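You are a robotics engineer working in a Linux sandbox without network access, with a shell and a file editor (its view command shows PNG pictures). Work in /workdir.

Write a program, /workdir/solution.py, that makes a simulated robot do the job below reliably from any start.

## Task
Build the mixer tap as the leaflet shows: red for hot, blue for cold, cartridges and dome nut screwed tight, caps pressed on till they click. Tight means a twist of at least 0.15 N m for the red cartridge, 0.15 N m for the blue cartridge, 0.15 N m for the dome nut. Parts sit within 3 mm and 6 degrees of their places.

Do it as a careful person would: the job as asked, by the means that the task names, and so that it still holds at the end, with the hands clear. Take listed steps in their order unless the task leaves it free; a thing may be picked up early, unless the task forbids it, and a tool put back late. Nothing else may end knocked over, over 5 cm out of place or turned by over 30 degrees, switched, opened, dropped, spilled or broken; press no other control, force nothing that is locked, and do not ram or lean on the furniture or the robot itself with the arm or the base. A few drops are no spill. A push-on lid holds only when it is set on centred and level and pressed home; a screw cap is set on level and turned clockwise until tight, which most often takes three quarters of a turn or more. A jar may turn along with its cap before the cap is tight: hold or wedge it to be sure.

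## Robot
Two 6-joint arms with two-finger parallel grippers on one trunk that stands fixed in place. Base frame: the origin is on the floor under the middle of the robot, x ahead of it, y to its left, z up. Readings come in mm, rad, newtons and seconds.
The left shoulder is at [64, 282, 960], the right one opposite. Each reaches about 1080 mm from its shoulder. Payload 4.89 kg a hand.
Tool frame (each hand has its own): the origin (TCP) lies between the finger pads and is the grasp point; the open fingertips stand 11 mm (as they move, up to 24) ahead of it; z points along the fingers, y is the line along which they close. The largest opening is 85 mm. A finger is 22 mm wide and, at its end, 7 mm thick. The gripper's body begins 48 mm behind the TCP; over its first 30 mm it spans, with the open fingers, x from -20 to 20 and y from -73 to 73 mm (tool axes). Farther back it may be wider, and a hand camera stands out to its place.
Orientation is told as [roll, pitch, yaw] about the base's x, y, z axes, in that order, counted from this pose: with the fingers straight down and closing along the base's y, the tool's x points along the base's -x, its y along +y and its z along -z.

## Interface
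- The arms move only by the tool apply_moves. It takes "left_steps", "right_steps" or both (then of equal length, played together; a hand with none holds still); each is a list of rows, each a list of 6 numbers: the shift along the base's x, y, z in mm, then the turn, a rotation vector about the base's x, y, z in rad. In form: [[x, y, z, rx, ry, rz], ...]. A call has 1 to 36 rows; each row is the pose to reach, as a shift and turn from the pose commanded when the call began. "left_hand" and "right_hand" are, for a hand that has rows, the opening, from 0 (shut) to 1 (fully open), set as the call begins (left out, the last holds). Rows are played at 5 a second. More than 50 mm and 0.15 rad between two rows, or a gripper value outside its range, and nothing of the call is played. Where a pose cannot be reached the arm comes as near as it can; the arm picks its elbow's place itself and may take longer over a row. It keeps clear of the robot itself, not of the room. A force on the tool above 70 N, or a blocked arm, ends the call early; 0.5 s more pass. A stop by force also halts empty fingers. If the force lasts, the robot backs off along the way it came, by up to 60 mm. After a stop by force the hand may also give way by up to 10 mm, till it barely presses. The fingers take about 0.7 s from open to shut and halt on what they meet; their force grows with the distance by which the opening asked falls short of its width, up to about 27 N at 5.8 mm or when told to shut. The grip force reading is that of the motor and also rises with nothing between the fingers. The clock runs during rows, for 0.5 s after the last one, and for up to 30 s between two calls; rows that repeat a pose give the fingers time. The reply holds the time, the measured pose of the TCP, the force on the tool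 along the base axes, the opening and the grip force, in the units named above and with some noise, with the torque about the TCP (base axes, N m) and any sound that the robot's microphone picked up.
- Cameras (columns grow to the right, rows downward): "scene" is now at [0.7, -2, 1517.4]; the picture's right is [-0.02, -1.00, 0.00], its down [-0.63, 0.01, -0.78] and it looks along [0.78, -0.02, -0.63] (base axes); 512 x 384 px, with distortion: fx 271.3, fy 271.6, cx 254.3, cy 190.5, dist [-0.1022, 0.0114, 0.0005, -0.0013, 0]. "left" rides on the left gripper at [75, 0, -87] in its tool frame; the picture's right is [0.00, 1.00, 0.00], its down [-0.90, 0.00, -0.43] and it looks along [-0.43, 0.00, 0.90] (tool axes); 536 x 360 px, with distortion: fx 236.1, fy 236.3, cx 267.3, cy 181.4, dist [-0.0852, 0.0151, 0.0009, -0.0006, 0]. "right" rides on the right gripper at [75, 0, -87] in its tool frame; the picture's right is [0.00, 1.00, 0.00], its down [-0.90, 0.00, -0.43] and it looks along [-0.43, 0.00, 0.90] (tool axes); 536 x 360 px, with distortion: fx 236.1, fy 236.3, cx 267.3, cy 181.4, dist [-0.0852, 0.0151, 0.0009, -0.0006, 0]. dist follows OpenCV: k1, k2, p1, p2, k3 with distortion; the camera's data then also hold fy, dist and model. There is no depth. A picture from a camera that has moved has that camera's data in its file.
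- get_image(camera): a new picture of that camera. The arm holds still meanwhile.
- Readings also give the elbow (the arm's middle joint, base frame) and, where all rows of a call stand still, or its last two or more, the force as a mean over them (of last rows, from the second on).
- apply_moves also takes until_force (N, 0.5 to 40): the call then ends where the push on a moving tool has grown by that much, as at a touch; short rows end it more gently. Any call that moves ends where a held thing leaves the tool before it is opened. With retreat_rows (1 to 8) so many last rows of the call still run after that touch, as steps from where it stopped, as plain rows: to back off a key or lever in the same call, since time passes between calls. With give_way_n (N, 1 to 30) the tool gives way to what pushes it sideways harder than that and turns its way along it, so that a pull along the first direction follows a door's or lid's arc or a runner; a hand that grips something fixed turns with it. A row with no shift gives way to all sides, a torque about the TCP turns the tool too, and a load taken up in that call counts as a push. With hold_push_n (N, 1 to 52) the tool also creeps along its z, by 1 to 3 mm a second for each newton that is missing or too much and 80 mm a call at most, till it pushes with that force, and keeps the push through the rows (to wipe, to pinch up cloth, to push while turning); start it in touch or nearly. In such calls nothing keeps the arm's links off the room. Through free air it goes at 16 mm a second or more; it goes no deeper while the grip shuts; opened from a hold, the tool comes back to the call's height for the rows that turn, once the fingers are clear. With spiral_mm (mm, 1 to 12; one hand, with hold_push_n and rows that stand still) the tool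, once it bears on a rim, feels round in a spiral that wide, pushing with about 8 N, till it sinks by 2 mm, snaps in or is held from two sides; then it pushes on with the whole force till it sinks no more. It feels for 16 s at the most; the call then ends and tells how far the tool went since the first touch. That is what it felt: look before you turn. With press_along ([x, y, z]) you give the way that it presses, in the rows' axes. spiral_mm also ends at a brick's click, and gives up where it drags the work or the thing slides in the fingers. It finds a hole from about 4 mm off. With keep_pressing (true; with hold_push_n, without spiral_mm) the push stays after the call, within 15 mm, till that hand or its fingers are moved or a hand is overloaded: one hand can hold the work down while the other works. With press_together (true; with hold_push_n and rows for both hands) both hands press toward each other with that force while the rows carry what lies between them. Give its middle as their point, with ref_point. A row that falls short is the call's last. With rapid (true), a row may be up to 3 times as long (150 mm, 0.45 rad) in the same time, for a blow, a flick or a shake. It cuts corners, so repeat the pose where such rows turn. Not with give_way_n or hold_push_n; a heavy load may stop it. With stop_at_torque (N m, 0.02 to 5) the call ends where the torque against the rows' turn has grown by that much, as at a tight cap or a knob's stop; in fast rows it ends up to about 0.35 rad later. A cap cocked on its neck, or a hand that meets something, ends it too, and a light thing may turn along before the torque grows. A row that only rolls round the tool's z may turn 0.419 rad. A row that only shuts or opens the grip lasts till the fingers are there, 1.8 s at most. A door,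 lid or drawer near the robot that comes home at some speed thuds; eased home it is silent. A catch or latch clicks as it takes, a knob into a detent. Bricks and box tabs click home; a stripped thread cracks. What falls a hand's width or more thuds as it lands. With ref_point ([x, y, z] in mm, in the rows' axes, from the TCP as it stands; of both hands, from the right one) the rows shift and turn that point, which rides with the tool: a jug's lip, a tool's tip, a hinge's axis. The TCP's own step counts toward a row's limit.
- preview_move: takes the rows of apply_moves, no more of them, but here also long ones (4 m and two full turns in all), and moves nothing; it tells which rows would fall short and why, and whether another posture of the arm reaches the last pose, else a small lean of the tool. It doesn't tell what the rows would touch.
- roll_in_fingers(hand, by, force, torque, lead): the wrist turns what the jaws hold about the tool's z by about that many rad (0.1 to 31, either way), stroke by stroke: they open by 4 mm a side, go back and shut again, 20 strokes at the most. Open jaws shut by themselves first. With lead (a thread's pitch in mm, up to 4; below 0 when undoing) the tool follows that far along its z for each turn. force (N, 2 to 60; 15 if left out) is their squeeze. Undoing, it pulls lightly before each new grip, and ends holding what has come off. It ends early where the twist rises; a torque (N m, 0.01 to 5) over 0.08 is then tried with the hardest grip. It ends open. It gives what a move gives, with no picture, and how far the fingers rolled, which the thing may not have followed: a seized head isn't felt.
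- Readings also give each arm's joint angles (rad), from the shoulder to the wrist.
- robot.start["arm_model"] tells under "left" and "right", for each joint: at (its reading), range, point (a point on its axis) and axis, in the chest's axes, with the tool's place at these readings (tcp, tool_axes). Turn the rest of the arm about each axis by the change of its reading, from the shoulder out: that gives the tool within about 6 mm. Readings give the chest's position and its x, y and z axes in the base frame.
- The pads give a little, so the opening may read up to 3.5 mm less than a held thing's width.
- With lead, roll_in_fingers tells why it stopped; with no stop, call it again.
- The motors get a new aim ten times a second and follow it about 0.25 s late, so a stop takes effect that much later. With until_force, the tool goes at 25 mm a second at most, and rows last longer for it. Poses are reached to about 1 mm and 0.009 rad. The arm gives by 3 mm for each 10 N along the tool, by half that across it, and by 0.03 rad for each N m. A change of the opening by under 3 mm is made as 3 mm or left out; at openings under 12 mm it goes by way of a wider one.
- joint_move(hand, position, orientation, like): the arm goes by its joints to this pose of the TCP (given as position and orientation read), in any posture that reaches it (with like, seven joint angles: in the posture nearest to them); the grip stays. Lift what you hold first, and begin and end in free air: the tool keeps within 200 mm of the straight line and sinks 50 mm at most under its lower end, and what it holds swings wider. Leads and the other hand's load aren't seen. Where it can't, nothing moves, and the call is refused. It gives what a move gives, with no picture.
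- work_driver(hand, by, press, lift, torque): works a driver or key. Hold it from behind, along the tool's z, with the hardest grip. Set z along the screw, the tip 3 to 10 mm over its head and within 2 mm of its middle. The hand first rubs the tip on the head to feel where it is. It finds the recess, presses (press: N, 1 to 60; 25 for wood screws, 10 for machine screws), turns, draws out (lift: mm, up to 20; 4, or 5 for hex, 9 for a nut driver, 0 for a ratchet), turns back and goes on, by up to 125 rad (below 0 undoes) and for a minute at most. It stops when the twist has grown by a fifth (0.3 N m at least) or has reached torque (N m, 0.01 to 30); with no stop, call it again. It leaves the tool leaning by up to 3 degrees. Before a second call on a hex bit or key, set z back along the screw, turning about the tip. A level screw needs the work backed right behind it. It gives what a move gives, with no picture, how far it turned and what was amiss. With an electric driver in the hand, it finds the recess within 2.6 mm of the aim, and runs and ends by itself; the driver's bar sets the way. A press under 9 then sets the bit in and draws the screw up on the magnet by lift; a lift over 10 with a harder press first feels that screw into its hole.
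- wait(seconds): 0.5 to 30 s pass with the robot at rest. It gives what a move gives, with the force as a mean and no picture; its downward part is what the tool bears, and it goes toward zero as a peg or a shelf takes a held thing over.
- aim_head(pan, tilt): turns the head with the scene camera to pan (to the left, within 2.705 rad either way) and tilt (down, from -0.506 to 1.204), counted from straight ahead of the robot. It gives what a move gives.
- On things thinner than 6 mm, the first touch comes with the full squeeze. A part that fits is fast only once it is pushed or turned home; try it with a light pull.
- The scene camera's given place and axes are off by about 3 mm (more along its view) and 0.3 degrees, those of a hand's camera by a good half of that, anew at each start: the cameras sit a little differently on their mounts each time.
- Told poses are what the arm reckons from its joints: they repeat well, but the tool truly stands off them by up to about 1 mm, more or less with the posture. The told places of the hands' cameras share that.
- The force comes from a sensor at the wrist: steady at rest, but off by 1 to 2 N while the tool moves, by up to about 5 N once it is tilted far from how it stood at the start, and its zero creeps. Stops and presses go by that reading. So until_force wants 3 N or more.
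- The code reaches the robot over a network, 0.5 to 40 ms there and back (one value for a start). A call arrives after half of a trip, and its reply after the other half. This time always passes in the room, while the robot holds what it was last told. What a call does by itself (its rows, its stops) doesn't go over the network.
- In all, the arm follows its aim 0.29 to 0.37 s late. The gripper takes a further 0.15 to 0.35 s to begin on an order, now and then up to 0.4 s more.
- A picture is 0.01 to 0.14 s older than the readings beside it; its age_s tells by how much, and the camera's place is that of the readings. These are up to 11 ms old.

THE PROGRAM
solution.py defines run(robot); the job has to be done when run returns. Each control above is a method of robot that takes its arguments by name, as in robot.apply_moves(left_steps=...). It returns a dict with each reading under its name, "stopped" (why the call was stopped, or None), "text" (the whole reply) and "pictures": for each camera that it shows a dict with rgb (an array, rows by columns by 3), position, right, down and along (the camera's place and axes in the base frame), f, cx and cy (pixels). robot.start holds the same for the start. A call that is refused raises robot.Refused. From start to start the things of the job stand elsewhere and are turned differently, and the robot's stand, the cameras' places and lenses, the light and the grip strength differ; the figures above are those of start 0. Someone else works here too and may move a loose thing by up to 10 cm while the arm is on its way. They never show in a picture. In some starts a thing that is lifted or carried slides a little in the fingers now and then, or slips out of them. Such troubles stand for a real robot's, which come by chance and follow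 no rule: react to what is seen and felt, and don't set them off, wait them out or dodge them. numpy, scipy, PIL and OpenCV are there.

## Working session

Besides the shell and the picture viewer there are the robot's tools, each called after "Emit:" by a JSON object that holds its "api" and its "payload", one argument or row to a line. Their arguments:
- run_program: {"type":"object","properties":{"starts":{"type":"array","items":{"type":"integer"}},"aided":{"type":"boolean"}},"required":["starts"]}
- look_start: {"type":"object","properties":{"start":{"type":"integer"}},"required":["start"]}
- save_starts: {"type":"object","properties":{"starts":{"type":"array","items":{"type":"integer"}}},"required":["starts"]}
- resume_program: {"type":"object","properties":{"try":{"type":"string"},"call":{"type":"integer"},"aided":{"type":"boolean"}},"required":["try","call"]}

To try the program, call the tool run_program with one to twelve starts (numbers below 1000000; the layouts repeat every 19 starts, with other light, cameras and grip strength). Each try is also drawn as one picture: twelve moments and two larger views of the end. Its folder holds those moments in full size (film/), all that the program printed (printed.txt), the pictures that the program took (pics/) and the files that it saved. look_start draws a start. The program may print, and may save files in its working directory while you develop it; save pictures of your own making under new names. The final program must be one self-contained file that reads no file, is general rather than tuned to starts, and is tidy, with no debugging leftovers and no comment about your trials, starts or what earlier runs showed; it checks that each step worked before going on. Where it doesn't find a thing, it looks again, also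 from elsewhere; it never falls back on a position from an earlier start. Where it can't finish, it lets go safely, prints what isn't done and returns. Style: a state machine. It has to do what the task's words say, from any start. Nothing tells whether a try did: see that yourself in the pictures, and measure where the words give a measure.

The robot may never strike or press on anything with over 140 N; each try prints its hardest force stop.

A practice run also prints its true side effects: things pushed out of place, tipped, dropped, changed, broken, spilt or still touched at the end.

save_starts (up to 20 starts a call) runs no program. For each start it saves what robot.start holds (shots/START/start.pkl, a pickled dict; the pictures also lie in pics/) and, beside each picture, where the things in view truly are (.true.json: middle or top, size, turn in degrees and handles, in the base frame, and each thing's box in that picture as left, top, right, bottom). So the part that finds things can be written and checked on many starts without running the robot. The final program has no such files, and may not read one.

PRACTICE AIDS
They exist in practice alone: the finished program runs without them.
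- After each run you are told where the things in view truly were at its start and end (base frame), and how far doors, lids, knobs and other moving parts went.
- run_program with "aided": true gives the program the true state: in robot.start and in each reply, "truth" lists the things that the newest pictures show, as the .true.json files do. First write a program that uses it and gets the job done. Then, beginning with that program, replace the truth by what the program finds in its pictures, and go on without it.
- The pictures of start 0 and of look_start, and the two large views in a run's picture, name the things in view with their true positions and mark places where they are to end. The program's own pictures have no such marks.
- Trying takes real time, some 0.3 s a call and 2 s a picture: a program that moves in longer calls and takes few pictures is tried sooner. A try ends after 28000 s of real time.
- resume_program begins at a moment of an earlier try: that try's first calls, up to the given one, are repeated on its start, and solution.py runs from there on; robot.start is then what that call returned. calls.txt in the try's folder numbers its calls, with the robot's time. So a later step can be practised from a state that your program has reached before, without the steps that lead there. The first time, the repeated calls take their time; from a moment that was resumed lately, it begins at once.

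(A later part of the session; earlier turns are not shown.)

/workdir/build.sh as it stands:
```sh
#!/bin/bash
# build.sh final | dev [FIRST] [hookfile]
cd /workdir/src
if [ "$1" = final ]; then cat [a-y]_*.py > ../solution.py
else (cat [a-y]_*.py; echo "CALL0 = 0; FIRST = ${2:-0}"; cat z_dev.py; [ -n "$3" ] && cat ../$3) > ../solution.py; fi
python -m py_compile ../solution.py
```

```bash
cd /workdir; sed -n 300,570p src/f_job.py; cat src/z_dev.py; cat hook_drop.py dr.py
```

```text
        self.trays.sort(key=lambda tray: -self.arm.sign * tray.at[1])
        for index, tray in enumerate(self.trays):
            view = self.look_down(tray.at)
            self.trays[index] = fit_tray(view, tray)
            self.note_parts(view)
        self.stands = self.stands or [column for part in self.loose for column in part.columns(part.kind.stand)]
        return State.CHOOSE

    def choose(self):
        """Picks out a part for this step, rather a clear match in a tray than a doubtful one beside it."""
        grasps = [plan_grasp(self.arms, part, self.body, self.target, self.room(part), self.clear)
                  for part in self.candidates()]
        if not grasps:
            return State.SEARCH
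        self.grasp = min(grasps, key=lambda grasp: grasp.cost + 40 * (grasp.part.foot[2] == 0) - 30 * grasp.part.score)
        if self.grasp.arm is None:
            self.blocks = []
            raise Trouble("no hand can take it")
        self.use(self.grasp.arm)
        return State.SIGHT

    def sight(self):
        """Measures the body with the arm that will bring the part, standing much as it will then."""
        if not self.measure_body(self.grasp.placing):
            raise Trouble("the body's dots can't be seen")
        return State.APPROACH

    def search(self):
        """Looks where the part was last, then at the trays, round the tap and along the worktop."""
        plate = self.body.point(POST, 0, PLATE_MIDDLE)
        row = [plate + (0, across, 0) for across in (0, 150, 300, 450, -150, -300, -450)]
        spots = [self.last_seen] * (self.last_seen is not None) + [tray.at for tray in self.trays] + row
        for swing in (0.0, 1.5, -1.5):
            for spot in spots:
                self.note_parts(self.look_down(spot, swing))
                if self.candidates():
                    return State.CHOOSE
        return self.setback("it can't be found", State.GIVE_UP)

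    def approach(self):
        """Looks at the part from above and again from just over it."""
        arm, kind, self.last_seen = self.arm, self.kind, self.grasp.part.foot
        self.tried.append(self.last_seen)
        self.fly(self.aloft(self.grasp.pose), opening=kind.opening)
        self.note_parts(arm.look())
        part = next((part for part in self.loose if part.kind is kind and apart(part.foot, self.last_seen) < 15), None)
        if part is None:
            return self.setback("it is not where it was", State.SEARCH)
        grasp = plan_grasp([arm], part, self.body, self.target, self.room(part), self.clear)
        if grasp.arm is None:
            return self.setback("this hand can't take it", State.CHOOSE)
        self.fly(self.aloft(grasp.pose))
        arm.feel(grasp.pose.raised(kind.height + 12 - kind.grip), 5.0, 6)
        seen = Finder(arm.look(), arm.opening).find_again(part, 8)
        self.loose.remove(part)
        if seen is None:
            return self.setback("it is not there on a closer look", State.SEARCH)
        self.loose.append(seen)
        yaw = grasp.pose.yaw + (wrap(seen.yaw - part.yaw, 2 * math.pi / kind.faces) if kind.faces else 0.0)
        pose = holding(seen.foot, nominal_hold(kind, grasp.pose.tilt), yaw, grasp.pose.tilt)
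        self.grasp = grasp._replace(part=seen, pose=pose)
        arm.travel(pose.level_with(arm.position[2] - 3))
        return State.GRIP

    def grip(self):
        """Goes down round the part, shuts the fingers and lifts it a little."""
        arm, kind, part, pose = self.arm, self.kind, self.grasp.part, self.grasp.pose
        if arm.feel(pose, 4.0, 6) and arm.position[2] > pose.at[2] + 2.5:
            tips = [arm.position + arm.axes @ (0, side * (arm.opening / 2 + 3), tip_length(arm.opening)) for side in (-1, 1)]
            self.blocks += [(x, y, 1, z + 3) for x, y, z in tips]
            self.rise()
            return self.setback("the fingers met something on the way down", State.CHECK if self.placed else State.CHOOSE)
        arm.settle()
        arm.set_fingers(kind.squeeze)
        if kind.faces > 2 and 0 < arm.opening - kind.width - 2 < 4:
            # The fingers stand on two corners.
            turn = -math.copysign(math.pi / kind.faces, arm.posture(pose)[1])
            part.yaw, pose = part.yaw + turn, holding(part.foot, nominal_hold(kind, pose.tilt), pose.yaw + turn, pose.tilt)
            arm.set_fingers(kind.opening)
            arm.travel(pose)
            arm.set_fingers(kind.squeeze)
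        if abs(arm.opening + 1 - kind.width) > 3.5:
            arm.set_fingers(kind.opening)
            self.rise()
            return self.setback("the fingers did not get it", State.CHECK if self.placed else State.CHOOSE)
        self.hold = (part.foot - arm.position) @ arm.axes * (1, 0, 1)
        self.turned = part.yaw - arm.pose.yaw
        self.loose = [other for other in self.loose if apart(other.foot, part.foot) > 15]
        on_tap, self.placed = self.placed, False
        if not arm.feel(pose.raised(40 if kind is SPOUT else 12), 4.0, 8):
            return State.CARRY
        if on_tap:
            return State.SEAT
        self.let_go()
        return self.setback("it can't be lifted", State.SEARCH)

    def carry(self):
        """Takes the part over its place, and sees that the body has stayed where it was."""
        arm = self.arm
        self.rise()
        start, goal = arm.pose, self.aloft(self.placing_pose())
        sweep = np.linspace(arm.unwound(start), arm.unwound(goal)) + self.turned
        if self.kind is SPOUT and np.cos(sweep).max() > 0.5:
            # Its long arm swings round clear of what stands behind the trays.
            front = (start.at + goal.at) / 2 - (60, 0, 0)
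            arm.travel(start._replace(at=front), goal._replace(at=front), goal)
        else:
            arm.travel(goal)
        if (self.setbacks or not body_in_place(arm.look(), self.body)) and not self.measure_body(goal):
            raise Trouble("the body's dots can't be seen")
        return State.LOWER

    def lower(self):
        """Brings the part down, slowly over the mouth of its place, until it meets something."""
        arm, pose = self.arm, self.placing_pose()
        near = pose.raised(self.step.mouth - self.target[2] + 10)
        if apart(arm.aim_at, pose.at) > 0.4 or abs(wrap(arm.pose.yaw - pose.yaw)) > 0.02:
            self.fly(self.aloft(pose))
        arm.snapped = False
        if not (arm.position[2] > near.at[2] + 12 and arm.feel(near, 5.0, 5)) and not arm.feel(pose.raised(-7), 1.5, 5):
            return self.setback("it met nothing at its place", State.CARRY)
        if arm.opening < self.kind.width - 6:
            raise Slipped("it slipped out of the fingers")
        return State.SEAT

    def seat(self):
        """Helps a part in that is held up. One that has slid in the fingers seems to stay a little high."""
        if self.foot[2] > self.target[2] + 1.5:
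            self.arm.feel_round()
        if self.foot[2] > self.target[2] + min(4 + 2 * self.setbacks, 10):
            return self.setback("it did not go in", State.CARRY)
        return State.START_THREAD if self.kind.threaded else State.CLICK if self.kind in CAPS else State.RELEASE

    def click(self):
        if not self.arm.snapped:
            self.arm.feel(self.arm.pose.raised(-16), 1.0, CAP_PUSH)
        self.fastened = self.arm.snapped
        return State.RELEASE

    def start_thread(self):
        """Gives the part its first turn with the grip that brought it."""
        arm, tilt, foot = self.arm, self.grasp.pose.tilt, at_height(self.target, self.foot[2])
        self.hold = (foot - arm.position) @ arm.axes * (1, 0, 1)
        last = stroke_end(arm, self.kind, foot, self.hold, arm.unwound(arm.pose), tilt, self.around_target(), -1)
        _, turn = self.swing(foot, self.hold, last, tilt, THREAD_LEAD, turn=0.1, stop_at_torque=SNUG_TWIST)
        self.level = max(min(foot[2], self.target[2]) - THREAD_LEAD * turn, self.step.seat)
        self.let_go()
        return State.SCREW

    def screw(self):
        """Turns the part stroke by stroke, quickly until it is snug and then slowly until it is tight."""
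        kind = self.kind
        strokes = plan_strokes(self.arms, self.arm, kind, self.target, self.around_target())
        if strokes.arm is None:
            raise Trouble("no hand can turn it")
        arm, tilt, hold = strokes.arm, strokes.tilt, nominal_hold(kind, strokes.tilt)
        around = apart(arm.position + arm.axes @ hold, self.target) < 5 and arm.position[2] < self.clear + 20
        if not around or abs(tilt - arm.pose.tilt) > 0.02:
            self.rise()
            self.use(arm)
            yaw = (strokes.first + strokes.last) / 2
            self.measure_body(holding(self.target, hold, yaw, tilt))
            entry = holding(at_height(self.target, self.level), hold, yaw, tilt)
            self.fly(self.aloft(entry), opening=kind.opening)
            if arm.feel(entry, 4.0, 6):
                raise Trouble("the fingers met something on the way down")
        to_go, stops = (self.level - self.step.seat) / THREAD_LEAD + 4 * math.pi, 0
        for _ in range(MOST_STROKES):
            foot = at_height(self.target, self.level)
            first = min(strokes.first, strokes.last + 3.0) if stops else strokes.first
            first -= (first - self.yaw - math.pi / 2) % (math.pi / 3) if kind.faces else 0.0
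            self.swing(foot, hold, first, tilt, 0.0)
            arm.settle()
            arm.set_fingers(0)
            if stops:
                stopped, turn = self.swing(foot, hold, max(strokes.last, first - 1.0), tilt, THREAD_LEAD,
                                           turn=0.03, stop_at_torque=TIGHT_TWIST)
            else:
                stopped, turn = self.swing(foot, hold, strokes.last, tilt, THREAD_LEAD, turn=0.1, stop_at_torque=SNUG_TWIST)
            loaded = arm.twist_about(foot)
            arm.set_fingers(kind.opening)
            self.level, self.yaw = max(self.level - THREAD_LEAD * turn, self.step.seat), arm.pose.yaw - math.pi / 2
            to_go, stops = to_go - turn, stops + 1 if stopped else 0
            self.fastened = stops > 2 or (stops == 2 and abs(loaded - arm.twist_about(foot)) > 0.19)
            if self.fastened or to_go < 0:
                break
        self.rise()
        return State.CHECK

    def release(self):
        self.let_go()
        self.rise()
        return State.CHECK

    def check(self):
        """Feels for the part's top. A cap that has not clicked is pressed home with the same move."""
        step, kind, (opening, top) = self.step, self.kind, self.kind.gauge
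        self.measure_body(self.arm.pose._replace(at=self.target))
        seat = self.body.point(step.place, step.seat)
        pose = touching_pose(self.arm, seat + top * UP, opening, ANY_YAW, self.around_target())
        excess = self.touch(pose, opening, 1.4 * CAP_PUSH if kind in CAPS and not self.fastened else 4)
        self.level = step.mouth if kind is SEAL else step.seat + excess
        if excess < -HEIGHT_TOLERANCE or (kind is SEAL and not Finder(self.arm.look(), opening).sees_seal(seat)):
            self.placed = self.fastened = False
            return self.setback("it is not on the tap", State.SEARCH)
        if kind.threaded and excess < kind.short - 2 and not (self.fastened and excess < HEIGHT_TOLERANCE):
            return self.setback("it is not tight yet", State.SCREW)
        if excess > HEIGHT_TOLERANCE:
            return self.setback(f"it stands {excess:.0f} mm too high", State.RETAKE)
        return State.ALIGN if kind in (SPOUT, NUT) else State.ADVANCE

    def retake(self):
        """Comes over a part that has not gone down on the tap, to set it on anew."""
        part, self.fastened = Part(self.kind, at_height(self.target, self.level), self.yaw), False
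        grasp = plan_grasp([self.arm], part, self.body, self.target, self.beside_target(), self.clear)
        if grasp.arm is None:
            raise Trouble("the hand can't take it off again")
        self.grasp = grasp
        self.fly(self.aloft(grasp.pose), opening=self.kind.opening)
        return State.GRIP

    def align(self):
        """Sees that the spout points out over the plate's front, and else leads it there between the fingers."""
        hub, yaw = self.spout_heading()
        error = wrap(yaw - self.body.front)
        if abs(error) < HEADING_TOLERANCE:
            return State.ADVANCE
        arm, opening, turn = self.arm, 2 * TUBE_RADIUS + 16, -np.clip(error, -0.5, 0.5)
        spot = hub + 55 * (heading(yaw) + TUBE_SLOPE * UP) - TUBE_RADIUS * UP
        pose = touching_pose(arm, spot, opening, (yaw, yaw + math.pi), self.beside_target())
        self.fly(self.aloft(pose), opening=opening)
        if not arm.feel(pose, 4.0, 6):
            arm.feel(holding(hub, (hub - pose.at) @ pose.axes, pose.yaw + turn, pose.tilt), 2.0, 8)
            arm.set_fingers(2 * TUBE_RADIUS)
            arm.set_fingers(opening)
        self.rise()
        return self.setback(f"the spout pointed {math.degrees(error):.0f} degrees off", State.ALIGN)

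    def advance(self):
        if self.step is LEAFLET[-1]:
            for arm in self.arms:
                arm.park()
            print("The tap is built.")
            return State.END
        self.done += 1
        self.begin_step()
        return State.CHOOSE

    def dropped(self):
        self.let_go()
        return State.CHECK if self.placed else State.SEARCH

    def recover(self):
        self.free_hand()
        return State.LOCATE

    def give_up(self):
        print("Not done:", ", ".join(step.kind.name for step in LEAFLET[self.done:]))
        self.free_hand()
        for arm in self.arms:
            arm.park()
        return State.END


def run(robot):
    Job(robot).run()

# ================= dev
import json, pickle, time
KINDS = {k.name: k for k in (SEAL, RED_CARTRIDGE, BLUE_CARTRIDGE, COVER, HANDLE, RED_CAP, BLUE_CAP, RING, SPOUT, NUT)}
LOG = []; PICS = {}; CUR = {}; SUM = {'seat': [], 'gauge': [], 'w': [], 'spiral': [], 'other': []}
class Spy:
    def __init__(s, robot):
        s.r = robot; s.start = robot.start; s.Refused = robot.Refused; s.n = CALL0; s.last = {}
    def get_image(s, camera):
        r = s.r.get_image(camera=camera); s.n += 1; s.truth = r.get('truth')
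        job = CUR['job']; arm = job.arm
        PICS[len(PICS)] = dict(camera=camera, truth=r.get('truth'), mount=arm.mount.tolist(), gains=arm.gains.tolist(), trays=[[*t.at, t.yaw] for t in job.trays], worktop=arm.worktop, state=CUR.get('state'),
            done=job.done, at=arm.position.tolist(), axes=arm.axes.tolist(), w=arm.opening, hold=None if job.hold is None else list(job.hold), turned=job.turned,
            body=None if job.body is None else list(job.body), loose=[(p.kind.name, list(p.foot), p.yaw, float(p.score)) for p in job.loose])
        msg = ''
        if r.get('truth'):
            c = [t for t in r['truth'] if t['name'] == job.kind.name]
            if c:
                t = min(c, key=lambda t: apart(t['centre'], arm.position))
                rel = (np.array(t['centre']) - arm.position - arm.worktop * UP) @ arm.axes
                msg = f"{t['name']} {t['centre']} yaw {t.get('yaw')} tilt {t.get('tilt')} rel {rel.round(1)}"
        LOG.append(f"{s.n} pic #{len(PICS) - 1} {msg}")
        return r
    def __getattr__(s, name):
        def call(**kw):
            r = getattr(s.r, name)(**kw); s.n += 1
            h = 'left' if 'left_steps' in kw else 'right'
            rows = kw.get(h + '_steps', [[]])
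            opts = {k: (round(float(v), 2) if isinstance(v, float) else v) for k, v in kw.items() if not k.endswith('_steps') and k != 'press_along'}
            extra = [l[:150] for l in r['text'].split('\n') if not l.startswith(('stopped', 'left_', 'right_', 't:', 'chest', 'head', 'left joints', 'right joints'))]
            LOG.append(f"{s.n} t{r['t']} {h[0]} {len(rows)}r {np.round(rows[-1], 1).tolist()} {opts or ''} > {r[h + '_position']} {r[h + '_orientation']} F{r[h + '_ft_force']} T{r[h + '_wrist_torque']} w{r[h + '_grip_width']} {(r['stopped'] or '')[:90]} {extra or ''}")
            if 'spiral_mm' in kw: SUM['spiral'].append(CUR['job'].done)
            return r
        return call
_print = print
def print(*a):
    _print(*a); LOG.append('# ' + ' '.join(map(str, a)))
def _wrap_state(name):
    f = getattr(Job, name)
    def g(self):
        CUR['state'] = name
        LOG.append(f"== {name} {self.done} {self.kind.name}")
        if name in ('choose', 'search'): pickle.dump(dict(n=self.robot.n, body=tuple(self.body), done=self.done, stands=self.stands, trays=[tuple(t) for t in self.trays], last_seen=self.last_seen, loose=[(p.kind.name, p.foot, p.yaw, p.score) for p in self.loose], arms=[(a.mount, a.worktop, a.gains) for a in self.arms]), open(f'state_{self.robot.n}.pkl', 'wb'))
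        if name == 'seat': SUM['seat'].append(round(float(self.foot[2] - self.target[2]), 1)); LOG.append(f"   {(self.foot - self.target).round(1)}")
        r = f(self)
        if name == 'survey': LOG.append(f"   {[(a.mount.round(1).tolist(), round(a.worktop, 2)) for a in self.arms]} {np.round(self.body, 2)}"); SUM['other'].append(len(self.loose))
        if name in ('survey', 'search'): LOG.append('   ' + str([(p.kind.name[:8], p.foot.round().tolist(), round(float(p.score), 2)) for p in self.loose]))
        if name == 'grip': SUM['w'].append(self.arm.opening)
        if name == 'approach' and r is State.GRIP: LOG.append(f"   {self.arm.side} yaw {self.grasp.pose.yaw:.2f} tilt {math.degrees(self.grasp.pose.tilt):.0f} foot {self.grasp.part.foot.round(1)} {self.grasp.part.score:.2f}")
        return r
    setattr(Job, name, g)
for _s in State:
    if _s is not State.END: _wrap_state(_s.name.lower())
_touch, _head = Job.touch, Job.spout_heading
def touch(self, *a):
    e = _touch(self, *a); SUM['gauge'].append(round(float(e), 1)); LOG.append(f"   gauge {e:.1f}"); return e
def head(self):
    r = _head(self); SUM['other'].append(round(math.degrees(wrap(r[1] - self.body.front)), 1)); return r
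Job.touch, Job.spout_heading = touch, head
def run(robot):
    job = CUR['job'] = Job(Spy(robot))
    job.done = FIRST
    try:
        hook(job)
        job.run()
    finally:
        open('log.txt', 'w').write('\n'.join(LOG)); json.dump(PICS, open('pics.json', 'w')); json.dump(SUM, open('sum.json', 'w'))
def hook(job): pass
def hook(job):
    import random
    rnd = random.Random(int(abs(job.robot.start['left_position'][0] * 1000 + job.robot.start['right_position'][1] * 77)))
    OUT = SUM['drops'] = []
    def things(name): return [t for t in job.robot.truth or [] if t['name'] == name]
    def carry(self):
        arm = self.arm; CUR['state'] = 'drop'
        name = self.kind.name
        others = [p.foot for p in self.loose if p.kind is self.kind] + [np.array(d['t']['centre']) for d in OUT if d['name'] == name and d['t']]
        u = rnd.random()
        goal = self.aloft(self.placing_pose())
        try:
            if u < 0.0:
                top = self.aloft(arm.pose)
                arm.travel(top.level_with(arm.position[2] + (top.at[2] - arm.position[2]) * rnd.uniform(0.1, 0.9)), stride=20)
                at = self.foot; arm.go(top, stride=20, opening=self.kind.width + 6)
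            else:
                self.rise(); s = arm.pose; f = rnd.uniform(0.1, 0.85)
                y0, y1 = arm.unwound(s), arm.unwound(goal)
                arm.travel(Pose(s.at + f * (goal.at - s.at), y0 + f * (y1 - y0), s.tilt), stride=20)
                at = self.foot; arm.go(goal, stride=rnd.choice((20, 45)), opening=self.kind.width + 6)
        except Slipped: at = self.foot
        self.hold = None
        self.robot.wait(seconds=2)
        def find():
            c = [t for t in things(name) if all(apart(t['centre'], o) > (90 if self.kind is SPOUT else 4) for o in others)]
            return c[0] if c else None
        t = None
        for sw in (-2.0, 0.01, 2.0): self.look_down(at, sw); t = t or find()
        if t is None:
            for a in self.arms: a.park()
            self.robot.get_image(camera='scene'); t = find()
        OUT.append(dict(name=name, at=at.round().tolist(), u=u, t=t))
        if t and t['centre'][2] > 850 and t['centre'][0] < 900:
            if t['tilt'] > 5 or rnd.random() < 0.4:
                for sw in (2.0, 0.01, -2.0):
                    self.fly(self.aloft(overhead(self.arm, np.array(t['centre']) + [rnd.uniform(-4, 4), rnd.uniform(-4, 4), 0], 200, sw))); self.arm.look()
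        if t and t['centre'][2] > 850:
            self.stands += [(*t['centre'][:2], max(t['size']) / 2 if self.kind is not SPOUT else 20, t['foot_top_z'][1] - 860)]
        return nxt(self)
    def nxt(self):
        if self.done == 13:
            for a in self.arms: a.park()
            self.robot.get_image(camera='scene')
            return State.END
        self.done += 1; self.begin_step()
        return State.CHOOSE
    def skip(self):
        self.hold = None; self.rise()
        return nxt(self)
    Job.sight = lambda self: nxt(self) if self.kind is SPOUT else State.APPROACH
    Job.carry = carry; Job.search = skip; Job.give_up = skip; Job.recover = skip; Job.dropped = skip
    tc = Job.tap_columns
    Job.tap_columns = lambda self, steps: self.body.columns() + [(*self.body.point(p, 0)[:2], 4, 108) for p in (HOT, COLD)]
    def cand(self):
        return [p for p in self.loose if p.kind is self.kind and not self.tried and all(not d['t'] or apart(d['t']['centre'], p.foot) > 15 for d in OUT)]
    Job.candidates = cand
from ds import *
def drops(prefixes):
    out=[]
    for r in RUNS:
        if r[:3] not in prefixes: continue
        D=json.load(open(f'/workdir/runs/{r}/sum.json'))['drops']; E=entries([r])
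        steps=sorted({e['done'] for e in E if e['state']=='drop'})
        for d,s in zip(D,steps):
            d['run']=r; d['E']=[e for e in E if e['state']=='drop' and e['done']==s]; d['all']=E; d['step']=s
            if d['t'] and d['t']['centre'][2]>850: d['c']=np.array(d['t']['centre'])-[0,0,860]; out.append(d)
    return out
```

```bash
cd /workdir; ./build.sh dev; ls runs | tail -50 | tr '\n' ' '; cat ds.py pj.py lg.py sum.py
```

```text
013_start0 013_start1 013_start14 013_start3 013_start4 013_start5 014_start0 014_start14 014_start2 014_start3 015_start1 015_start15 015_start7 016_start20 016_start21 016_start22 016_start23 016_start24 016_start25 016_start26 016_start27 016_start28 016_start29 017_start0 017_start13 017_start2 017_start3 017_start7 017_start8 018_start22 018_start23 018_start24 018_start4 018_start7 019_start22 019_start23 019_start24 019_start4 020_start22 020_start24 020_start4 020_start7 021_start30 021_start31 021_start32 021_start33 021_start34 021_start35 021_start36 021_start37 # data set of pictures with truth
from pj import *
exec(src('abcd'))
KINDS = {k.name: k for k in (SEAL, RED_CARTRIDGE, BLUE_CARTRIDGE, COVER, HANDLE, RED_CAP, BLUE_CAP, RING, SPOUT, NUT)}
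def truth_parts(truth,KINDS=KINDS):
    out = []
    for t in truth or []:
        if t['name'] in KINDS:
            k = KINDS[t['name']]; y = math.radians(t.get('yaw', 0)); p = at_height(t['centre'], t['foot_top_z'][0] - 860)
            if k.name=='swivel spout': y -= math.pi / 2; p -= 66 * heading(y); p[2] += 1
            if abs(p[2] - k.rest) < 2: p[2] = k.rest
            q=Part(k, p, y); q.tilt=t.get('tilt',0); out.append(q)
    return out
def entries(runs):
    out=[]
    for r in runs:
        P=[e for e in pics(r) if e['camera']!='scene']
        cal={}
        for e in P:
            if e['state']!='survey' or any(e['mount']): cal[e['camera']]=(e['mount'],e['worktop'])
        for e in P:
            if e['camera'] in cal: e['mount'],e['worktop2']=cal[e['camera']]; out.append(e)
    return out
def view_of(e,V=View): return V(load(e["file"]),e["worktop2"],np.array(e["mount"]),np.array(e.get("gains",[1,1,1])))
RUNS=sorted(r for r in os.listdir('/workdir/runs') if r[:3]>='013' and os.path.exists(f'/workdir/runs/{r}/pics.json'))
def crop(v,p,half,s):
    u=v.project(p); M=np.array([[-s,0,half+s*u[0]],[0,-s,half+s*u[1]]],float)
    im=cv2.warpAffine(v.rgb,M,(2*half,2*half),flags=cv2.INTER_CUBIC).clip(0,255)
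    return (255*(im/255.)**0.7).astype(np.uint8).copy(),M
# helper: list pictures of a run in order with their pics.json entry
from ld import *
import numpy as np
def pics(run):
    d=f'/workdir/runs/{run}'
    J=json.load(open(d+'/pics.json'))
    files=sorted([f for f in os.listdir(d+'/pics') if f.endswith('.png') and not f.startswith('000_')],key=lambda f:int(f.split('_')[0]))
    out=[]; k=0
    for f in files:
        c=json.load(open(d+'/pics/'+f[:-4]+'.json'))
        for i in range(k,len(J)):
            e=J[str(i)]
            if e['camera'] in f and (e['camera']=='scene' or np.linalg.norm(np.array(e['at'])+[0,0,e['worktop']]+np.array(e['axes'])@[75,0,-87]-c['position'])<6):
                e['file']=d+'/pics/'+f; e['i']=i; e['run']=run; out.append(e); k=i+1; break
    return out
import sys,re
# lg.py run pattern before after [nth]
run,pat,b,a=sys.argv[1],sys.argv[2],int(sys.argv[3]),int(sys.argv[4]); nth=int(sys.argv[5]) if sys.argv[5:] else 0
L=open(f'/workdir/runs/{run}/log.txt').read().split('\n')
i=[k for k,l in enumerate(L) if re.search(pat,l)][nth]
for l in L[max(0,i-b):i+a+1]:
    l=re.sub(r'-?0\.0(?=[,\]])','0',l); l=re.sub(r' T\[.*?\]','',l); l=l.replace("'",'').replace('the force on the tool changed by as much as was as','FORCE').replace(', ',',')
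    l=re.sub(r'stopped in row (\d+) \(\w+ hand\):',r'STOP\1',l); l=re.sub(r'; the commanded.*?(?=\[|$)','',l)
    print(l[:190])
import json,pickle
for s in range(19):
    d={}
    print('---',s)
    seen=[]
    for c in ['scene','left','right']:
        for t in json.load(open(f'shots/{s}/pics/000_{c}.true.json'))['things']:
            k=(t['name'],tuple(t['centre']))
            if k in seen: continue
            seen.append(k)
            if s<4 or t['name'] in('mixer body','swivel spout','red cartridge','blue cartridge','red handle cap'):
                print(t['name'],t['centre'],t.get('size'),t.get('yaw'),t.get('foot_top_z'))
    st=pickle.load(open(f'shots/{s}/start.pkl','rb'))
    print(len(seen), st['left_position'],st['right_position'],st['chest position'])
print(st.keys())
print({k:v for k,v in st.items() if k!='pictures'})
print(st['pictures']['left'].keys())
```

Emit:
{"api": "run_program", "payload": {
  "starts": [20,21,22,24,25,27,28,29,30,32],
  "aided": true
}}

```text
start 20: the program ran to its end; ended at 1236 s after 536 calls; force stops 0; side effects: none; picture: runs/022_start20/film.png
truly, at the start (base frame, mm): mixer body middle [756.0, -18.0, 912.0], turned -95.0 degrees; rubber seal middle [675.0, -195.0, 868.0], turned 180.0 degrees; chrome cover middle [695.0, 320.0, 878.0], turned -180.0 degrees; tap handle middle [785.0, 320.0, 875.0], turned -180.0 degrees; glide ring middle [735.0, -200.0, 874.0], turned -180.0 degrees; rubber seal middle [675.0, -250.0, 868.0], turned 180.0 degrees; chrome cover middle [695.0, 160.0, 878.0], turned -180.0 degrees; tap handle middle [785.0, 160.0, 875.0], turned -180.0 degrees; glide ring middle [735.0, -270.0, 874.0], turned -180.0 degrees; swivel spout middle [795.0, -299.0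, 899.0], turned 180.0 degrees; red cartridge middle [785.0, 240.0, 897.0], turned 180.0 degrees; red handle cap middle [675.0, -365.0, 870.0], turned -180.0 degrees; blue cartridge middle [695.0, 240.0, 897.0], turned 180.0 degrees; blue handle cap middle [675.0, -310.0, 870.0], turned 180.0 degrees; dome nut middle [735.0, -340.0, 875.0], turned -180.0 degrees; green tray middle [740.0, 240.0, 866.0], turned -90.0 degrees
truly, at the end (base frame, mm): mixer body middle [756.0, -18.0, 912.0], turned -96.0 degrees; chrome cover middle [798.0, 54.0, 924.0], turned 140.0 degrees; tap handle middle [798.0, 54.0, 949.0], turned 175.0 degrees; glide ring middle [791.0, -21.0, 909.0], turned -140.0 degrees; chrome cover middle [784.0, -96.0, 924.0], turned 170.0 degrees; tap handle middle [783.0, -96.0, 949.0], turned 175.0 degrees; glide ring middle [791.0, -21.0, 950.0], turned -170.0 degrees; swivel spout middle [725.0, -14.0, 944.0], turned -96.0 degrees; red cartridge middle [798.0, 53.0, 936.0], turned -164.0 degrees; red handle cap middle [798.0, 53.0, 967.0], turned -147.0 degrees; blue cartridge middle [783.0, -96.0, 936.0], turned 126.0 degrees; blue handle cap middle [783.0, -96.0, 967.0], turned -171.0 degrees; dome nut middle [791.0, -21.0, 964.0], turned -154.0 degrees; kitchen scale middle [750.0, 480.0, 869.0], turned -90.0 degrees; teal tray middle [740.0, -280.0, 881.0], turned -90.0 degrees; green tray middle [740.0, 240.0, 866.0], turned -90.0 degrees
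truly, parts that move: kitchen scale tare button slides from 0 (shut) to 2 (open) mm: -0 at the start, -0 to -0 on the way, -0 at the end; top drawer slides from 0 (shut) to 515 (open) mm: -0 at the start, -0 to -0 on the way, -0 at the end
Step 1, rubber seal: it slipped out of the fingers
Step 12, swivel spout: it is not there on a closer look
The tap is built.

start 21: the program ran to its end; ended at 1239 s after 536 calls; force stops 0; side effects: none; picture: runs/022_start21/film.png
truly, at the start (base frame, mm): mixer body middle [676.0, -74.0, 912.0], turned -175.0 degrees; rubber seal middle [616.0, -236.0, 868.0], turned 179.0 degrees; chrome cover middle [637.0, 281.0, 878.0], turned -180.0 degrees; tap handle middle [727.0, 282.0, 875.0], turned -180.0 degrees; glide ring middle [675.0, -243.0, 874.0], turned 179.0 degrees; rubber seal middle [614.0, -291.0, 868.0], turned 179.0 degrees; chrome cover middle [638.0, 121.0, 878.0], turned -180.0 degrees; tap handle middle [728.0, 122.0, 875.0], turned -180.0 degrees; glide ring middle [674.0, -313.0, 874.0], turned 179.0 degrees; swivel spout middle [733.0, -343.0, 899.0], turned 179.0 degrees; red cartridge middle [727.0, 202.0, 897.0], turned -180.0 degrees; red handle cap middle [611.0, -406.0, 870.0], turned 179.0 degrees; blue cartridge middle [637.0, 201.0, 897.0], turned -180.0 degrees; blue handle cap middle [613.0, -351.0, 870.0], turned 179.0 degrees; dome nut middle [672.0, -383.0, 875.0], turned 179.0 degrees; teal tray middle [678.0, -323.0, 881.0], turned -91.0 degrees
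truly, at the end (base frame, mm): mixer body middle [676.0, -75.0, 912.0], turned -176.0 degrees; chrome cover middle [604.0, -115.0, 924.0], turned 149.0 degrees; tap handle middle [753.0, -105.0, 949.0], turned 139.0 degrees; glide ring middle [679.0, -111.0, 909.0], turned -163.0 degrees; chrome cover middle [754.0, -104.0, 924.0], turned 169.0 degrees; tap handle middle [604.0, -116.0, 949.0], turned 141.0 degrees; glide ring middle [679.0, -110.0, 950.0], turned -101.0 degrees; swivel spout middle [674.0, -44.0, 944.0], turned -176.0 degrees; blue handle cap middle [604.0, -116.0, 967.0], turned -149.0 degrees; dome nut middle [680.0, -415.0, 875.0], turned -177.0 degrees; kitchen scale tare button middle [614.0, 375.0, 879.0], slid to -0.0 (shut 0.0, open 2.0); kitchen scale middle [700.0, 430.0, 869.0], turned -90.0 degrees; teal tray middle [678.0, -323.0, 881.0], turned -91.0 degrees; potato middle [660.0, 640.0, 886.0], turned 180.0 degrees; green tray middle [682.0, 201.0, 866.0], turned -90.0 degrees
truly, parts that move: kitchen scale tare button slides from 0 (shut) to 2 (open) mm: -0 at the start, -0 to -0 on the way, -0 at the end
Step 5, chrome cover: it did not go in
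Step 5, chrome cover: it slipped out of the fingers
Step 14, dome nut: it is not there on a closer look
Step 14, dome nut: it is not where it was
Step 14, dome nut: it slipped out of the fingers
Step 14, dome nut: it is not there on a closer look
Step 14, dome nut: it is not where it was
Step 14, dome nut: it is not where it was
Step 14, dome nut: it is not there on a closer look
Step 14, dome nut: it is not there on a closer look
Step 14, dome nut: it is not where it was
Not done: dome nut

start 22: the program ran to its end; ended at 1205 s after 498 calls; force stops 0; side effects: none; picture: runs/022_start22/film.png
truly, at the start (base frame, mm): mixer body middle [756.0, 78.0, 912.0], turned -88.0 degrees; rubber seal middle [673.0, -98.0, 868.0], turned 178.0 degrees; chrome cover middle [688.0, 411.0, 878.0], turned -179.0 degrees; tap handle middle [778.0, 414.0, 875.0], turned -179.0 degrees; glide ring middle [733.0, -105.0, 874.0], turned 178.0 degrees; rubber seal middle [671.0, -153.0, 868.0], turned 178.0 degrees; chrome cover middle [692.0, 252.0, 878.0], turned -179.0 degrees; tap handle middle [782.0, 254.0, 875.0], turned -179.0 degrees; glide ring middle [730.0, -175.0, 874.0], turned 178.0 degrees; swivel spout middle [789.0, -207.0, 899.0], turned 178.0 degrees; red cartridge middle [780.0, 334.0, 897.0], turned -179.0 degrees; blue cartridge middle [690.0, 332.0, 897.0], turned -179.0 degrees; blue handle cap middle [668.0, -213.0, 870.0], turned 178.0 degrees; dome nut middle [727.0, -245.0, 875.0], turned 178.0 degrees; kitchen scale tare button middle [664.0, 525.0, 879.0], slid to -0.0 (shut 0.0, open 2.0); green tray middle [735.0, 333.0, 866.0], turned -89.0 degrees
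truly, at the end (base frame, mm): mixer body middle [756.0, 78.0, 912.0], turned -88.0 degrees; chrome cover middle [795.0, 5.0, 924.0], turned 141.0 degrees; tap handle middle [789.0, 155.0, 949.0], turned -179.0 degrees; glide ring middle [792.0, 80.0, 909.0], turned 115.0 degrees; chrome cover middle [788.0, 156.0, 924.0], turned 151.0 degrees; tap handle middle [795.0, 5.0, 949.0], turned 138.0 degrees; glide ring middle [792.0, 79.0, 950.0], turned -173.0 degrees; swivel spout middle [725.0, 78.0, 944.0], turned -89.0 degrees; red handle cap middle [788.0, 155.0, 967.0], turned -149.0 degrees; blue handle cap middle [794.0, 5.0, 967.0], turned -157.0 degrees; dome nut middle [791.0, 80.0, 964.0], turned -149.0 degrees; green tray middle [735.0, 333.0, 866.0], turned -89.0 degrees; kitchen scale middle [750.0, 580.0, 869.0], turned -90.0 degrees
truly, parts that move: kitchen scale tare button slides from 0 (shut) to 2 (open) mm: -0 at the start, -0 to -0 on the way, -0 at the end; top drawer slides from 0 (shut) to 515 (open) mm: -0 at the start, -0 to -0 on the way, -0 at the end
The tap is built.

start 24: the program ran to its end; ended at 1175 s after 508 calls; force stops 0; side effects: none; picture: runs/022_start24/film.png
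truly, at the start (base frame, mm): mixer body middle [722.0, -67.0, 912.0], turned -88.0 degrees; rubber seal middle [666.0, -258.0, 868.0], turned -179.0 degrees; chrome cover middle [695.0, 270.0, 878.0], turned 180.0 degrees; tap handle middle [785.0, 270.0, 875.0], turned 180.0 degrees; glide ring middle [727.0, -262.0, 874.0], turned -179.0 degrees; rubber seal middle [667.0, -313.0, 868.0], turned -179.0 degrees; chrome cover middle [695.0, 110.0, 878.0], turned 180.0 degrees; tap handle middle [785.0, 110.0, 875.0], turned 180.0 degrees; glide ring middle [728.0, -332.0, 874.0], turned -179.0 degrees; swivel spout middle [788.0, -360.0, 899.0], turned -179.0 degrees; red cartridge middle [785.0, 190.0, 897.0], turned 180.0 degrees; red handle cap middle [669.0, -428.0, 870.0], turned -179.0 degrees; blue cartridge middle [695.0, 190.0, 897.0], turned 180.0 degrees; blue handle cap middle [668.0, -373.0, 870.0], turned -179.0 degrees; dome nut middle [729.0, -402.0, 875.0], turned -179.0 degrees; kitchen scale tare button middle [664.0, 375.0, 879.0], slid to -0.0 (shut 0.0, open 2.0)
truly, at the end (base frame, mm): mixer body middle [722.0, -67.0, 912.0], turned -88.0 degrees; chrome cover middle [761.0, -142.0, 924.0], turned 140.0 degrees; tap handle middle [754.0, 9.0, 949.0], turned 130.0 degrees; glide ring middle [758.0, -66.0, 909.0], turned -130.0 degrees; chrome cover middle [754.0, 8.0, 924.0], turned 180.0 degrees; tap handle middle [761.0, -141.0, 949.0], turned -177.0 degrees; glide ring middle [758.0, -66.0, 950.0], turned -159.0 degrees; swivel spout middle [691.0, -68.0, 944.0], turned -88.0 degrees; red cartridge middle [754.0, 9.0, 936.0], turned -164.0 degrees; red handle cap middle [754.0, 9.0, 967.0], turned -146.0 degrees; blue handle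 cap middle [760.0, -141.0, 967.0], turned -155.0 degrees; dome nut middle [757.0, -66.0, 964.0], turned -139.0 degrees; kitchen scale middle [750.0, 430.0, 869.0], turned -90.0 degrees; teal tray middle [733.0, -342.0, 881.0], turned -89.0 degrees; potato middle [710.0, 640.0, 886.0], turned 180.0 degrees
truly, parts that move: kitchen scale tare button slides from 0 (shut) to 2 (open) mm: -0 at the start, -0 to -0 on the way, -0 at the end
Step 14, dome nut: it is not there on a closer look
Step 14, dome nut: it is not there on a closer look
The tap is built.

start 25: the program ran to its end; ended at 1183 s after 508 calls; force stops 0; side effects: none; picture: runs/022_start25/film.png
truly, at the start (base frame, mm): mixer body middle [752.0, -9.0, 912.0], turned -89.0 degrees; rubber seal middle [675.0, -196.0, 868.0], turned 180.0 degrees; chrome cover middle [685.0, 323.0, 878.0], turned 179.0 degrees; tap handle middle [775.0, 322.0, 875.0], turned 179.0 degrees; glide ring middle [735.0, -201.0, 874.0], turned 180.0 degrees; rubber seal middle [675.0, -251.0, 868.0], turned 180.0 degrees; chrome cover middle [683.0, 163.0, 878.0], turned 179.0 degrees; tap handle middle [773.0, 162.0, 875.0], turned 179.0 degrees; glide ring middle [735.0, -271.0, 874.0], turned 180.0 degrees; swivel spout middle [794.0, -300.0, 899.0], turned 180.0 degrees; red cartridge middle [774.0, 242.0, 897.0], turned 179.0 degrees; red handle cap middle [674.0, -366.0, 870.0], turned 180.0 degrees; blue cartridge middle [684.0, 243.0, 897.0], turned 179.0 degrees; blue handle cap middle [674.0, -311.0, 870.0], turned 180.0 degrees; dome nut middle [734.0, -341.0, 875.0], turned 180.0 degrees; teal tray middle [739.0, -281.0, 881.0], turned -90.0 degrees
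truly, at the end (base frame, mm): mixer body middle [752.0, -9.0, 912.0], turned -89.0 degrees; chrome cover middle [786.0, 67.0, 924.0], turned 149.0 degrees; tap handle middle [785.0, 66.0, 949.0], turned -179.0 degrees; glide ring middle [787.0, -8.0, 950.0], turned 178.0 degrees; chrome cover middle [787.0, -83.0, 924.0], turned 179.0 degrees; tap handle middle [788.0, -84.0, 949.0], turned -180.0 degrees; glide ring middle [787.0, -9.0, 909.0], turned -130.0 degrees; swivel spout middle [720.0, -9.0, 944.0], turned -90.0 degrees; red cartridge middle [785.0, 66.0, 936.0], turned -164.0 degrees; red handle cap middle [785.0, 66.0, 967.0], turned -137.0 degrees; blue cartridge middle [788.0, -84.0, 936.0], turned 178.0 degrees; blue handle cap middle [788.0, -84.0, 967.0], turned -161.0 degrees; dome nut middle [787.0, -9.0, 964.0], turned -155.0 degrees; kitchen scale middle [750.0, 480.0, 869.0], turned -90.0 degrees; teal tray middle [739.0, -281.0, 881.0], turned -90.0 degrees; green tray middle [729.0, 243.0, 866.0], turned -91.0 degrees
truly, parts that move: kitchen scale tare button slides from 0 (shut) to 2 (open) mm: -0 at the start, -0 to -0 on the way, -0 at the end; kettle switch turns from 0 (shut) to 14 (open) degrees: 0 at the start, 0 to 0 on the way, 0 at the end; top drawer slides from 0 (shut) to 515 (open) mm: -0 at the start, -0 to -0 on the way, -0 at the end
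The tap is built.

start 27: the program ran to its end; ended at 1148 s after 491 calls; force stops 0; side effects: none; picture: runs/022_start27/film.png
truly, at the start (base frame, mm): mixer body middle [657.0, 3.0, 912.0], turned -2.0 degrees; rubber seal middle [619.0, -169.0, 868.0], turned 179.0 degrees; chrome cover middle [632.0, 351.0, 878.0], turned -179.0 degrees; tap handle middle [722.0, 353.0, 875.0], turned -179.0 degrees; glide ring middle [679.0, -175.0, 874.0], turned 179.0 degrees; rubber seal middle [618.0, -224.0, 868.0], turned 179.0 degrees; chrome cover middle [635.0, 191.0, 878.0], turned -179.0 degrees; tap handle middle [725.0, 193.0, 875.0], turned -179.0 degrees; glide ring middle [678.0, -245.0, 874.0], turned 179.0 degrees; swivel spout middle [738.0, -274.0, 899.0], turned 179.0 degrees; red cartridge middle [723.0, 273.0, 897.0], turned -179.0 degrees; red handle cap middle [617.0, -339.0, 870.0], turned 179.0 degrees; blue cartridge middle [633.0, 271.0, 897.0], turned -179.0 degrees; blue handle cap middle [618.0, -284.0, 870.0], turned 179.0 degrees; dome nut middle [678.0, -315.0, 875.0], turned 179.0 degrees; teal tray middle [683.0, -255.0, 881.0], turned -91.0 degrees
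truly, at the end (base frame, mm): mixer body middle [657.0, 2.0, 912.0], turned -2.0 degrees; chrome cover middle [583.0, 39.0, 924.0], turned 151.0 degrees; tap handle middle [583.0, 40.0, 949.0], turned 177.0 degrees; glide ring middle [658.0, 38.0, 909.0], turned 148.0 degrees; chrome cover middle [733.0, 33.0, 924.0], turned 171.0 degrees; tap handle middle [733.0, 34.0, 949.0], turned 177.0 degrees; glide ring middle [659.0, 37.0, 950.0], turned -111.0 degrees; swivel spout middle [656.0, -29.0, 944.0], turned -2.0 degrees; red handle cap middle [584.0, 40.0, 967.0], turned -140.0 degrees; blue handle cap middle [733.0, 34.0, 967.0], turned -160.0 degrees; dome nut middle [658.0, 37.0, 964.0], turned -145.0 degrees; kitchen scale middle [700.0, 530.0, 869.0], turned -90.0 degrees; green tray middle [678.0, 272.0, 866.0], turned -89.0 degrees; teal tray middle [683.0, -255.0, 881.0], turned -91.0 degrees
truly, parts that move: kitchen scale tare button slides from 0 (shut) to 2 (open) mm: -0 at the start, -0 to -0 on the way, -0 at the end; top drawer slides from 0 (shut) to 515 (open) mm: -0 at the start, -0 to -0 on the way, -0 at the end
The tap is built.

start 28: the program ran to its end; ended at 1204 s after 506 calls; force stops 0; side effects: none; picture: runs/022_start28/film.png
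truly, at the start (base frame, mm): mixer body middle [707.0, 18.0, 912.0], turned -88.0 degrees; rubber seal middle [624.0, -148.0, 868.0], turned 179.0 degrees; chrome cover middle [634.0, 366.0, 878.0], turned 179.0 degrees; tap handle middle [724.0, 365.0, 875.0], turned 179.0 degrees; glide ring middle [684.0, -154.0, 874.0], turned 179.0 degrees; rubber seal middle [623.0, -203.0, 868.0], turned 179.0 degrees; chrome cover middle [632.0, 206.0, 878.0], turned 179.0 degrees; tap handle middle [722.0, 205.0, 875.0], turned 179.0 degrees; glide ring middle [683.0, -224.0, 874.0], turned 179.0 degrees; swivel spout middle [742.0, -254.0, 899.0], turned 179.0 degrees; red cartridge middle [723.0, 285.0, 897.0], turned 179.0 degrees; red handle cap middle [621.0, -318.0, 870.0], turned 179.0 degrees; blue cartridge middle [633.0, 286.0, 897.0], turned 179.0 degrees; blue handle cap middle [622.0, -263.0, 870.0], turned 179.0 degrees; dome nut middle [682.0, -294.0, 875.0], turned 179.0 degrees; green tray middle [678.0, 285.0, 866.0], turned -91.0 degrees
truly, at the end (base frame, mm): mixer body middle [707.0, 18.0, 912.0], turned -88.0 degrees; chrome cover middle [740.0, 94.0, 924.0], turned 139.0 degrees; tap handle middle [745.0, -56.0, 949.0], turned 137.0 degrees; glide ring middle [742.0, 19.0, 950.0], turned -142.0 degrees; chrome cover middle [745.0, -56.0, 924.0], turned 173.0 degrees; tap handle middle [740.0, 94.0, 949.0], turned -133.0 degrees; glide ring middle [743.0, 19.0, 909.0], turned -144.0 degrees; swivel spout middle [675.0, 18.0, 944.0], turned -89.0 degrees; red handle cap middle [740.0, 94.0, 967.0], turned -151.0 degrees; blue handle cap middle [744.0, -56.0, 967.0], turned -161.0 degrees; dome nut middle [742.0, 19.0, 964.0], turned -152.0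 degrees; green tray middle [678.0, 285.0, 866.0], turned -91.0 degrees; kitchen scale middle [700.0, 530.0, 869.0], turned -90.0 degrees; teal tray middle [688.0, -234.0, 881.0], turned -91.0 degrees; potato middle [660.0, 740.0, 886.0], turned 180.0 degrees
truly, parts that move: kitchen scale tare button slides from 0 (shut) to 2 (open) mm: -0 at the start, -0 to -0 on the way, -0 at the end
Step 5, chrome cover: it is not there on a closer look
The tap is built.

start 29: the program ran to its end; ended at 1140 s after 492 calls; force stops 0; side effects: none; picture: runs/022_start29/film.png
truly, at the start (base frame, mm): mixer body middle [743.0, -14.0, 912.0], turned -88.0 degrees; rubber seal middle [675.0, -195.0, 868.0], turned 180.0 degrees; chrome cover middle [695.0, 320.0, 878.0], turned -180.0 degrees; tap handle middle [785.0, 320.0, 875.0], turned -180.0 degrees; glide ring middle [735.0, -200.0, 874.0], turned -180.0 degrees; rubber seal middle [675.0, -250.0, 868.0], turned 180.0 degrees; chrome cover middle [695.0, 160.0, 878.0], turned -180.0 degrees; tap handle middle [785.0, 160.0, 875.0], turned -180.0 degrees; glide ring middle [735.0, -270.0, 874.0], turned -180.0 degrees; swivel spout middle [795.0, -299.0, 899.0], turned 180.0 degrees; red cartridge middle [785.0, 240.0, 897.0], turned 180.0 degrees; red handle cap middle [675.0, -365.0, 870.0], turned -180.0 degrees; blue cartridge middle [695.0, 240.0, 897.0], turned 180.0 degrees; blue handle cap middle [675.0, -310.0, 870.0], turned 180.0 degrees; dome nut middle [735.0, -340.0, 875.0], turned -180.0 degrees; teal tray middle [740.0, -280.0, 881.0], turned -90.0 degrees
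truly, at the end (base frame, mm): mixer body middle [743.0, -13.0, 912.0], turned -88.0 degrees; chrome cover middle [777.0, 62.0, 924.0], turned 150.0 degrees; tap handle middle [777.0, 62.0, 949.0], turned -180.0 degrees; glide ring middle [779.0, -12.0, 950.0], turned 180.0 degrees; chrome cover middle [780.0, -86.0, 924.0], turned -180.0 degrees; tap handle middle [780.0, -87.0, 949.0], turned 137.0 degrees; glide ring middle [779.0, -12.0, 909.0], turned -145.0 degrees; swivel spout middle [712.0, -13.0, 944.0], turned -89.0 degrees; red cartridge middle [776.0, 63.0, 936.0], turned 137.0 degrees; red handle cap middle [776.0, 63.0, 967.0], turned -137.0 degrees; blue cartridge middle [780.0, -87.0, 936.0], turned -175.0 degrees; blue handle cap middle [780.0, -87.0, 967.0], turned 179.0 degrees; dome nut middle [778.0, -12.0, 964.0], turned -153.0 degrees; kitchen scale middle [750.0, 480.0, 869.0], turned -90.0 degrees; teal tray middle [740.0, -280.0, 881.0], turned -90.0 degrees; green tray middle [740.0, 240.0, 866.0], turned -90.0 degrees
truly, parts that move: kitchen scale tare button slides from 0 (shut) to 2 (open) mm: -0 at the start, -0 to -0 on the way, -0 at the end; kettle switch turns from 0 (shut) to 14 (open) degrees: 0 at the start, 0 to 0 on the way, 0 at the end; kettle lid turns from 0 (shut) to 82 (open) degrees: -0 at the start, -0 to -0 on the way, -0 at the end
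The tap is built.

start 30: the program ran to its end; ended at 1100 s after 488 calls; force stops 0; side effects: none; picture: runs/022_start30/film.png
truly, at the start (base frame, mm): mixer body middle [666.0, -15.0, 912.0], turned -84.0 degrees; rubber seal middle [612.0, -228.0, 868.0], turned 180.0 degrees; chrome cover middle [645.0, 320.0, 878.0], turned -180.0 degrees; tap handle middle [735.0, 320.0, 875.0], turned -180.0 degrees; glide ring middle [672.0, -233.0, 874.0], turned 180.0 degrees; rubber seal middle [612.0, -283.0, 868.0], turned 180.0 degrees; chrome cover middle [645.0, 160.0, 878.0], turned -180.0 degrees; tap handle middle [735.0, 160.0, 875.0], turned -180.0 degrees; glide ring middle [672.0, -303.0, 874.0], turned 180.0 degrees; swivel spout middle [732.0, -333.0, 899.0], turned 180.0 degrees; red cartridge middle [735.0, 240.0, 897.0], turned 180.0 degrees; red handle cap middle [611.0, -398.0, 870.0], turned 180.0 degrees; blue cartridge middle [645.0, 240.0, 897.0], turned 180.0 degrees; blue handle cap middle [611.0, -343.0, 870.0], turned 180.0 degrees; dome nut middle [671.0, -373.0, 875.0], turned 180.0 degrees; kitchen scale tare button middle [614.0, 425.0, 879.0], slid to -0.0 (shut 0.0, open 2.0)
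truly, at the end (base frame, mm): mixer body middle [666.0, -15.0, 912.0], turned -84.0 degrees; chrome cover middle [694.0, 64.0, 924.0], turned 160.0 degrees; tap handle middle [709.0, -86.0, 949.0], turned 140.0 degrees; glide ring middle [702.0, -11.0, 909.0], turned -135.0 degrees; chrome cover middle [709.0, -85.0, 924.0], turned 161.0 degrees; tap handle middle [694.0, 64.0, 949.0], turned 141.0 degrees; glide ring middle [702.0, -12.0, 950.0], turned -160.0 degrees; swivel spout middle [635.0, -17.0, 944.0], turned -85.0 degrees; red cartridge middle [694.0, 63.0, 936.0], turned -165.0 degrees; red handle cap middle [694.0, 63.0, 967.0], turned -138.0 degrees; blue cartridge middle [709.0, -86.0, 936.0], turned -177.0 degrees; blue handle cap middle [709.0, -86.0, 967.0], turned -146.0 degrees; dome nut middle [701.0, -11.0, 964.0], turned -141.0 degrees; kitchen scale tare button middle [614.0, 425.0, 879.0], slid to -0.0 (shut 0.0, open 2.0); kitchen scale middle [700.0, 480.0, 869.0], turned -90.0 degrees; teal tray middle [677.0, -314.0, 881.0], turned -90.0 degrees
truly, parts that move: kitchen scale tare button slides from 0 (shut) to 2 (open) mm: -0 at the start, -0 to -0 on the way, -0 at the end
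The tap is built.

start 32: the program ran to its end; ended at 1311 s after 566 calls; force stops 0; side effects: none; picture: runs/022_start32/film.png
truly, at the start (base frame, mm): mixer body middle [812.0, -28.0, 912.0], turned -93.0 degrees; rubber seal middle [725.0, -195.0, 868.0], turned 180.0 degrees; chrome cover middle [732.0, 306.0, 878.0], turned 180.0 degrees; tap handle middle [822.0, 306.0, 875.0], turned 180.0 degrees; glide ring middle [785.0, -200.0, 874.0], turned 180.0 degrees; rubber seal middle [725.0, -250.0, 868.0], turned 180.0 degrees; chrome cover middle [732.0, 146.0, 878.0], turned 180.0 degrees; tap handle middle [822.0, 146.0, 875.0], turned 180.0 degrees; glide ring middle [785.0, -270.0, 874.0], turned 180.0 degrees; swivel spout middle [845.0, -299.0, 899.0], turned 180.0 degrees; red cartridge middle [822.0, 226.0, 897.0], turned 180.0 degrees; red handle cap middle [725.0, -365.0, 870.0], turned 180.0 degrees; blue cartridge middle [732.0, 226.0, 897.0], turned 180.0 degrees; blue handle cap middle [725.0, -310.0, 870.0], turned 180.0 degrees; dome nut middle [785.0, -340.0, 875.0], turned 180.0 degrees; green tray middle [777.0, 226.0, 866.0], turned -90.0 degrees
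truly, at the end (base frame, mm): mixer body middle [812.0, -28.0, 912.0], turned -93.0 degrees; chrome cover middle [843.0, -104.0, 924.0], turned 130.0 degrees; tap handle middle [852.0, 44.0, 949.0], turned 175.0 degrees; glide ring middle [847.0, -30.0, 909.0], turned -143.0 degrees; chrome cover middle [851.0, 45.0, 924.0], turned 162.0 degrees; tap handle middle [842.0, -105.0, 949.0], turned -174.0 degrees; glide ring middle [847.0, -31.0, 950.0], turned -171.0 degrees; swivel spout middle [780.0, -26.0, 944.0], turned -94.0 degrees; red cartridge middle [851.0, 44.0, 936.0], turned -163.0 degrees; red handle cap middle [851.0, 44.0, 967.0], turned -145.0 degrees; blue cartridge middle [843.0, -105.0, 936.0], turned 90.0 degrees; blue handle cap middle [843.0, -105.0, 967.0], turned -170.0 degrees; dome nut middle [847.0, -30.0, 964.0], turned 180.0 degrees; kitchen scale middle [800.0, 480.0, 869.0], turned -90.0 degrees
truly, parts that move: kitchen scale tare button slides from 0 (shut) to 2 (open) mm: -0 at the start, -0 to -0 on the way, -0 at the end; kettle switch turns from 0 (shut) to 14 (open) degrees: 0 at the start, 0 to 0 on the way, 0 at the end; top drawer slides from 0 (shut) to 515 (open) mm: -0 at the start, -0 to -0 on the way, -0 at the end
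Step 1, rubber seal: it is not there on a closer look
Step 1, rubber seal: it is not there on a closer look
Step 8, tap handle: the fingers met something on the way down
The tap is built.
```

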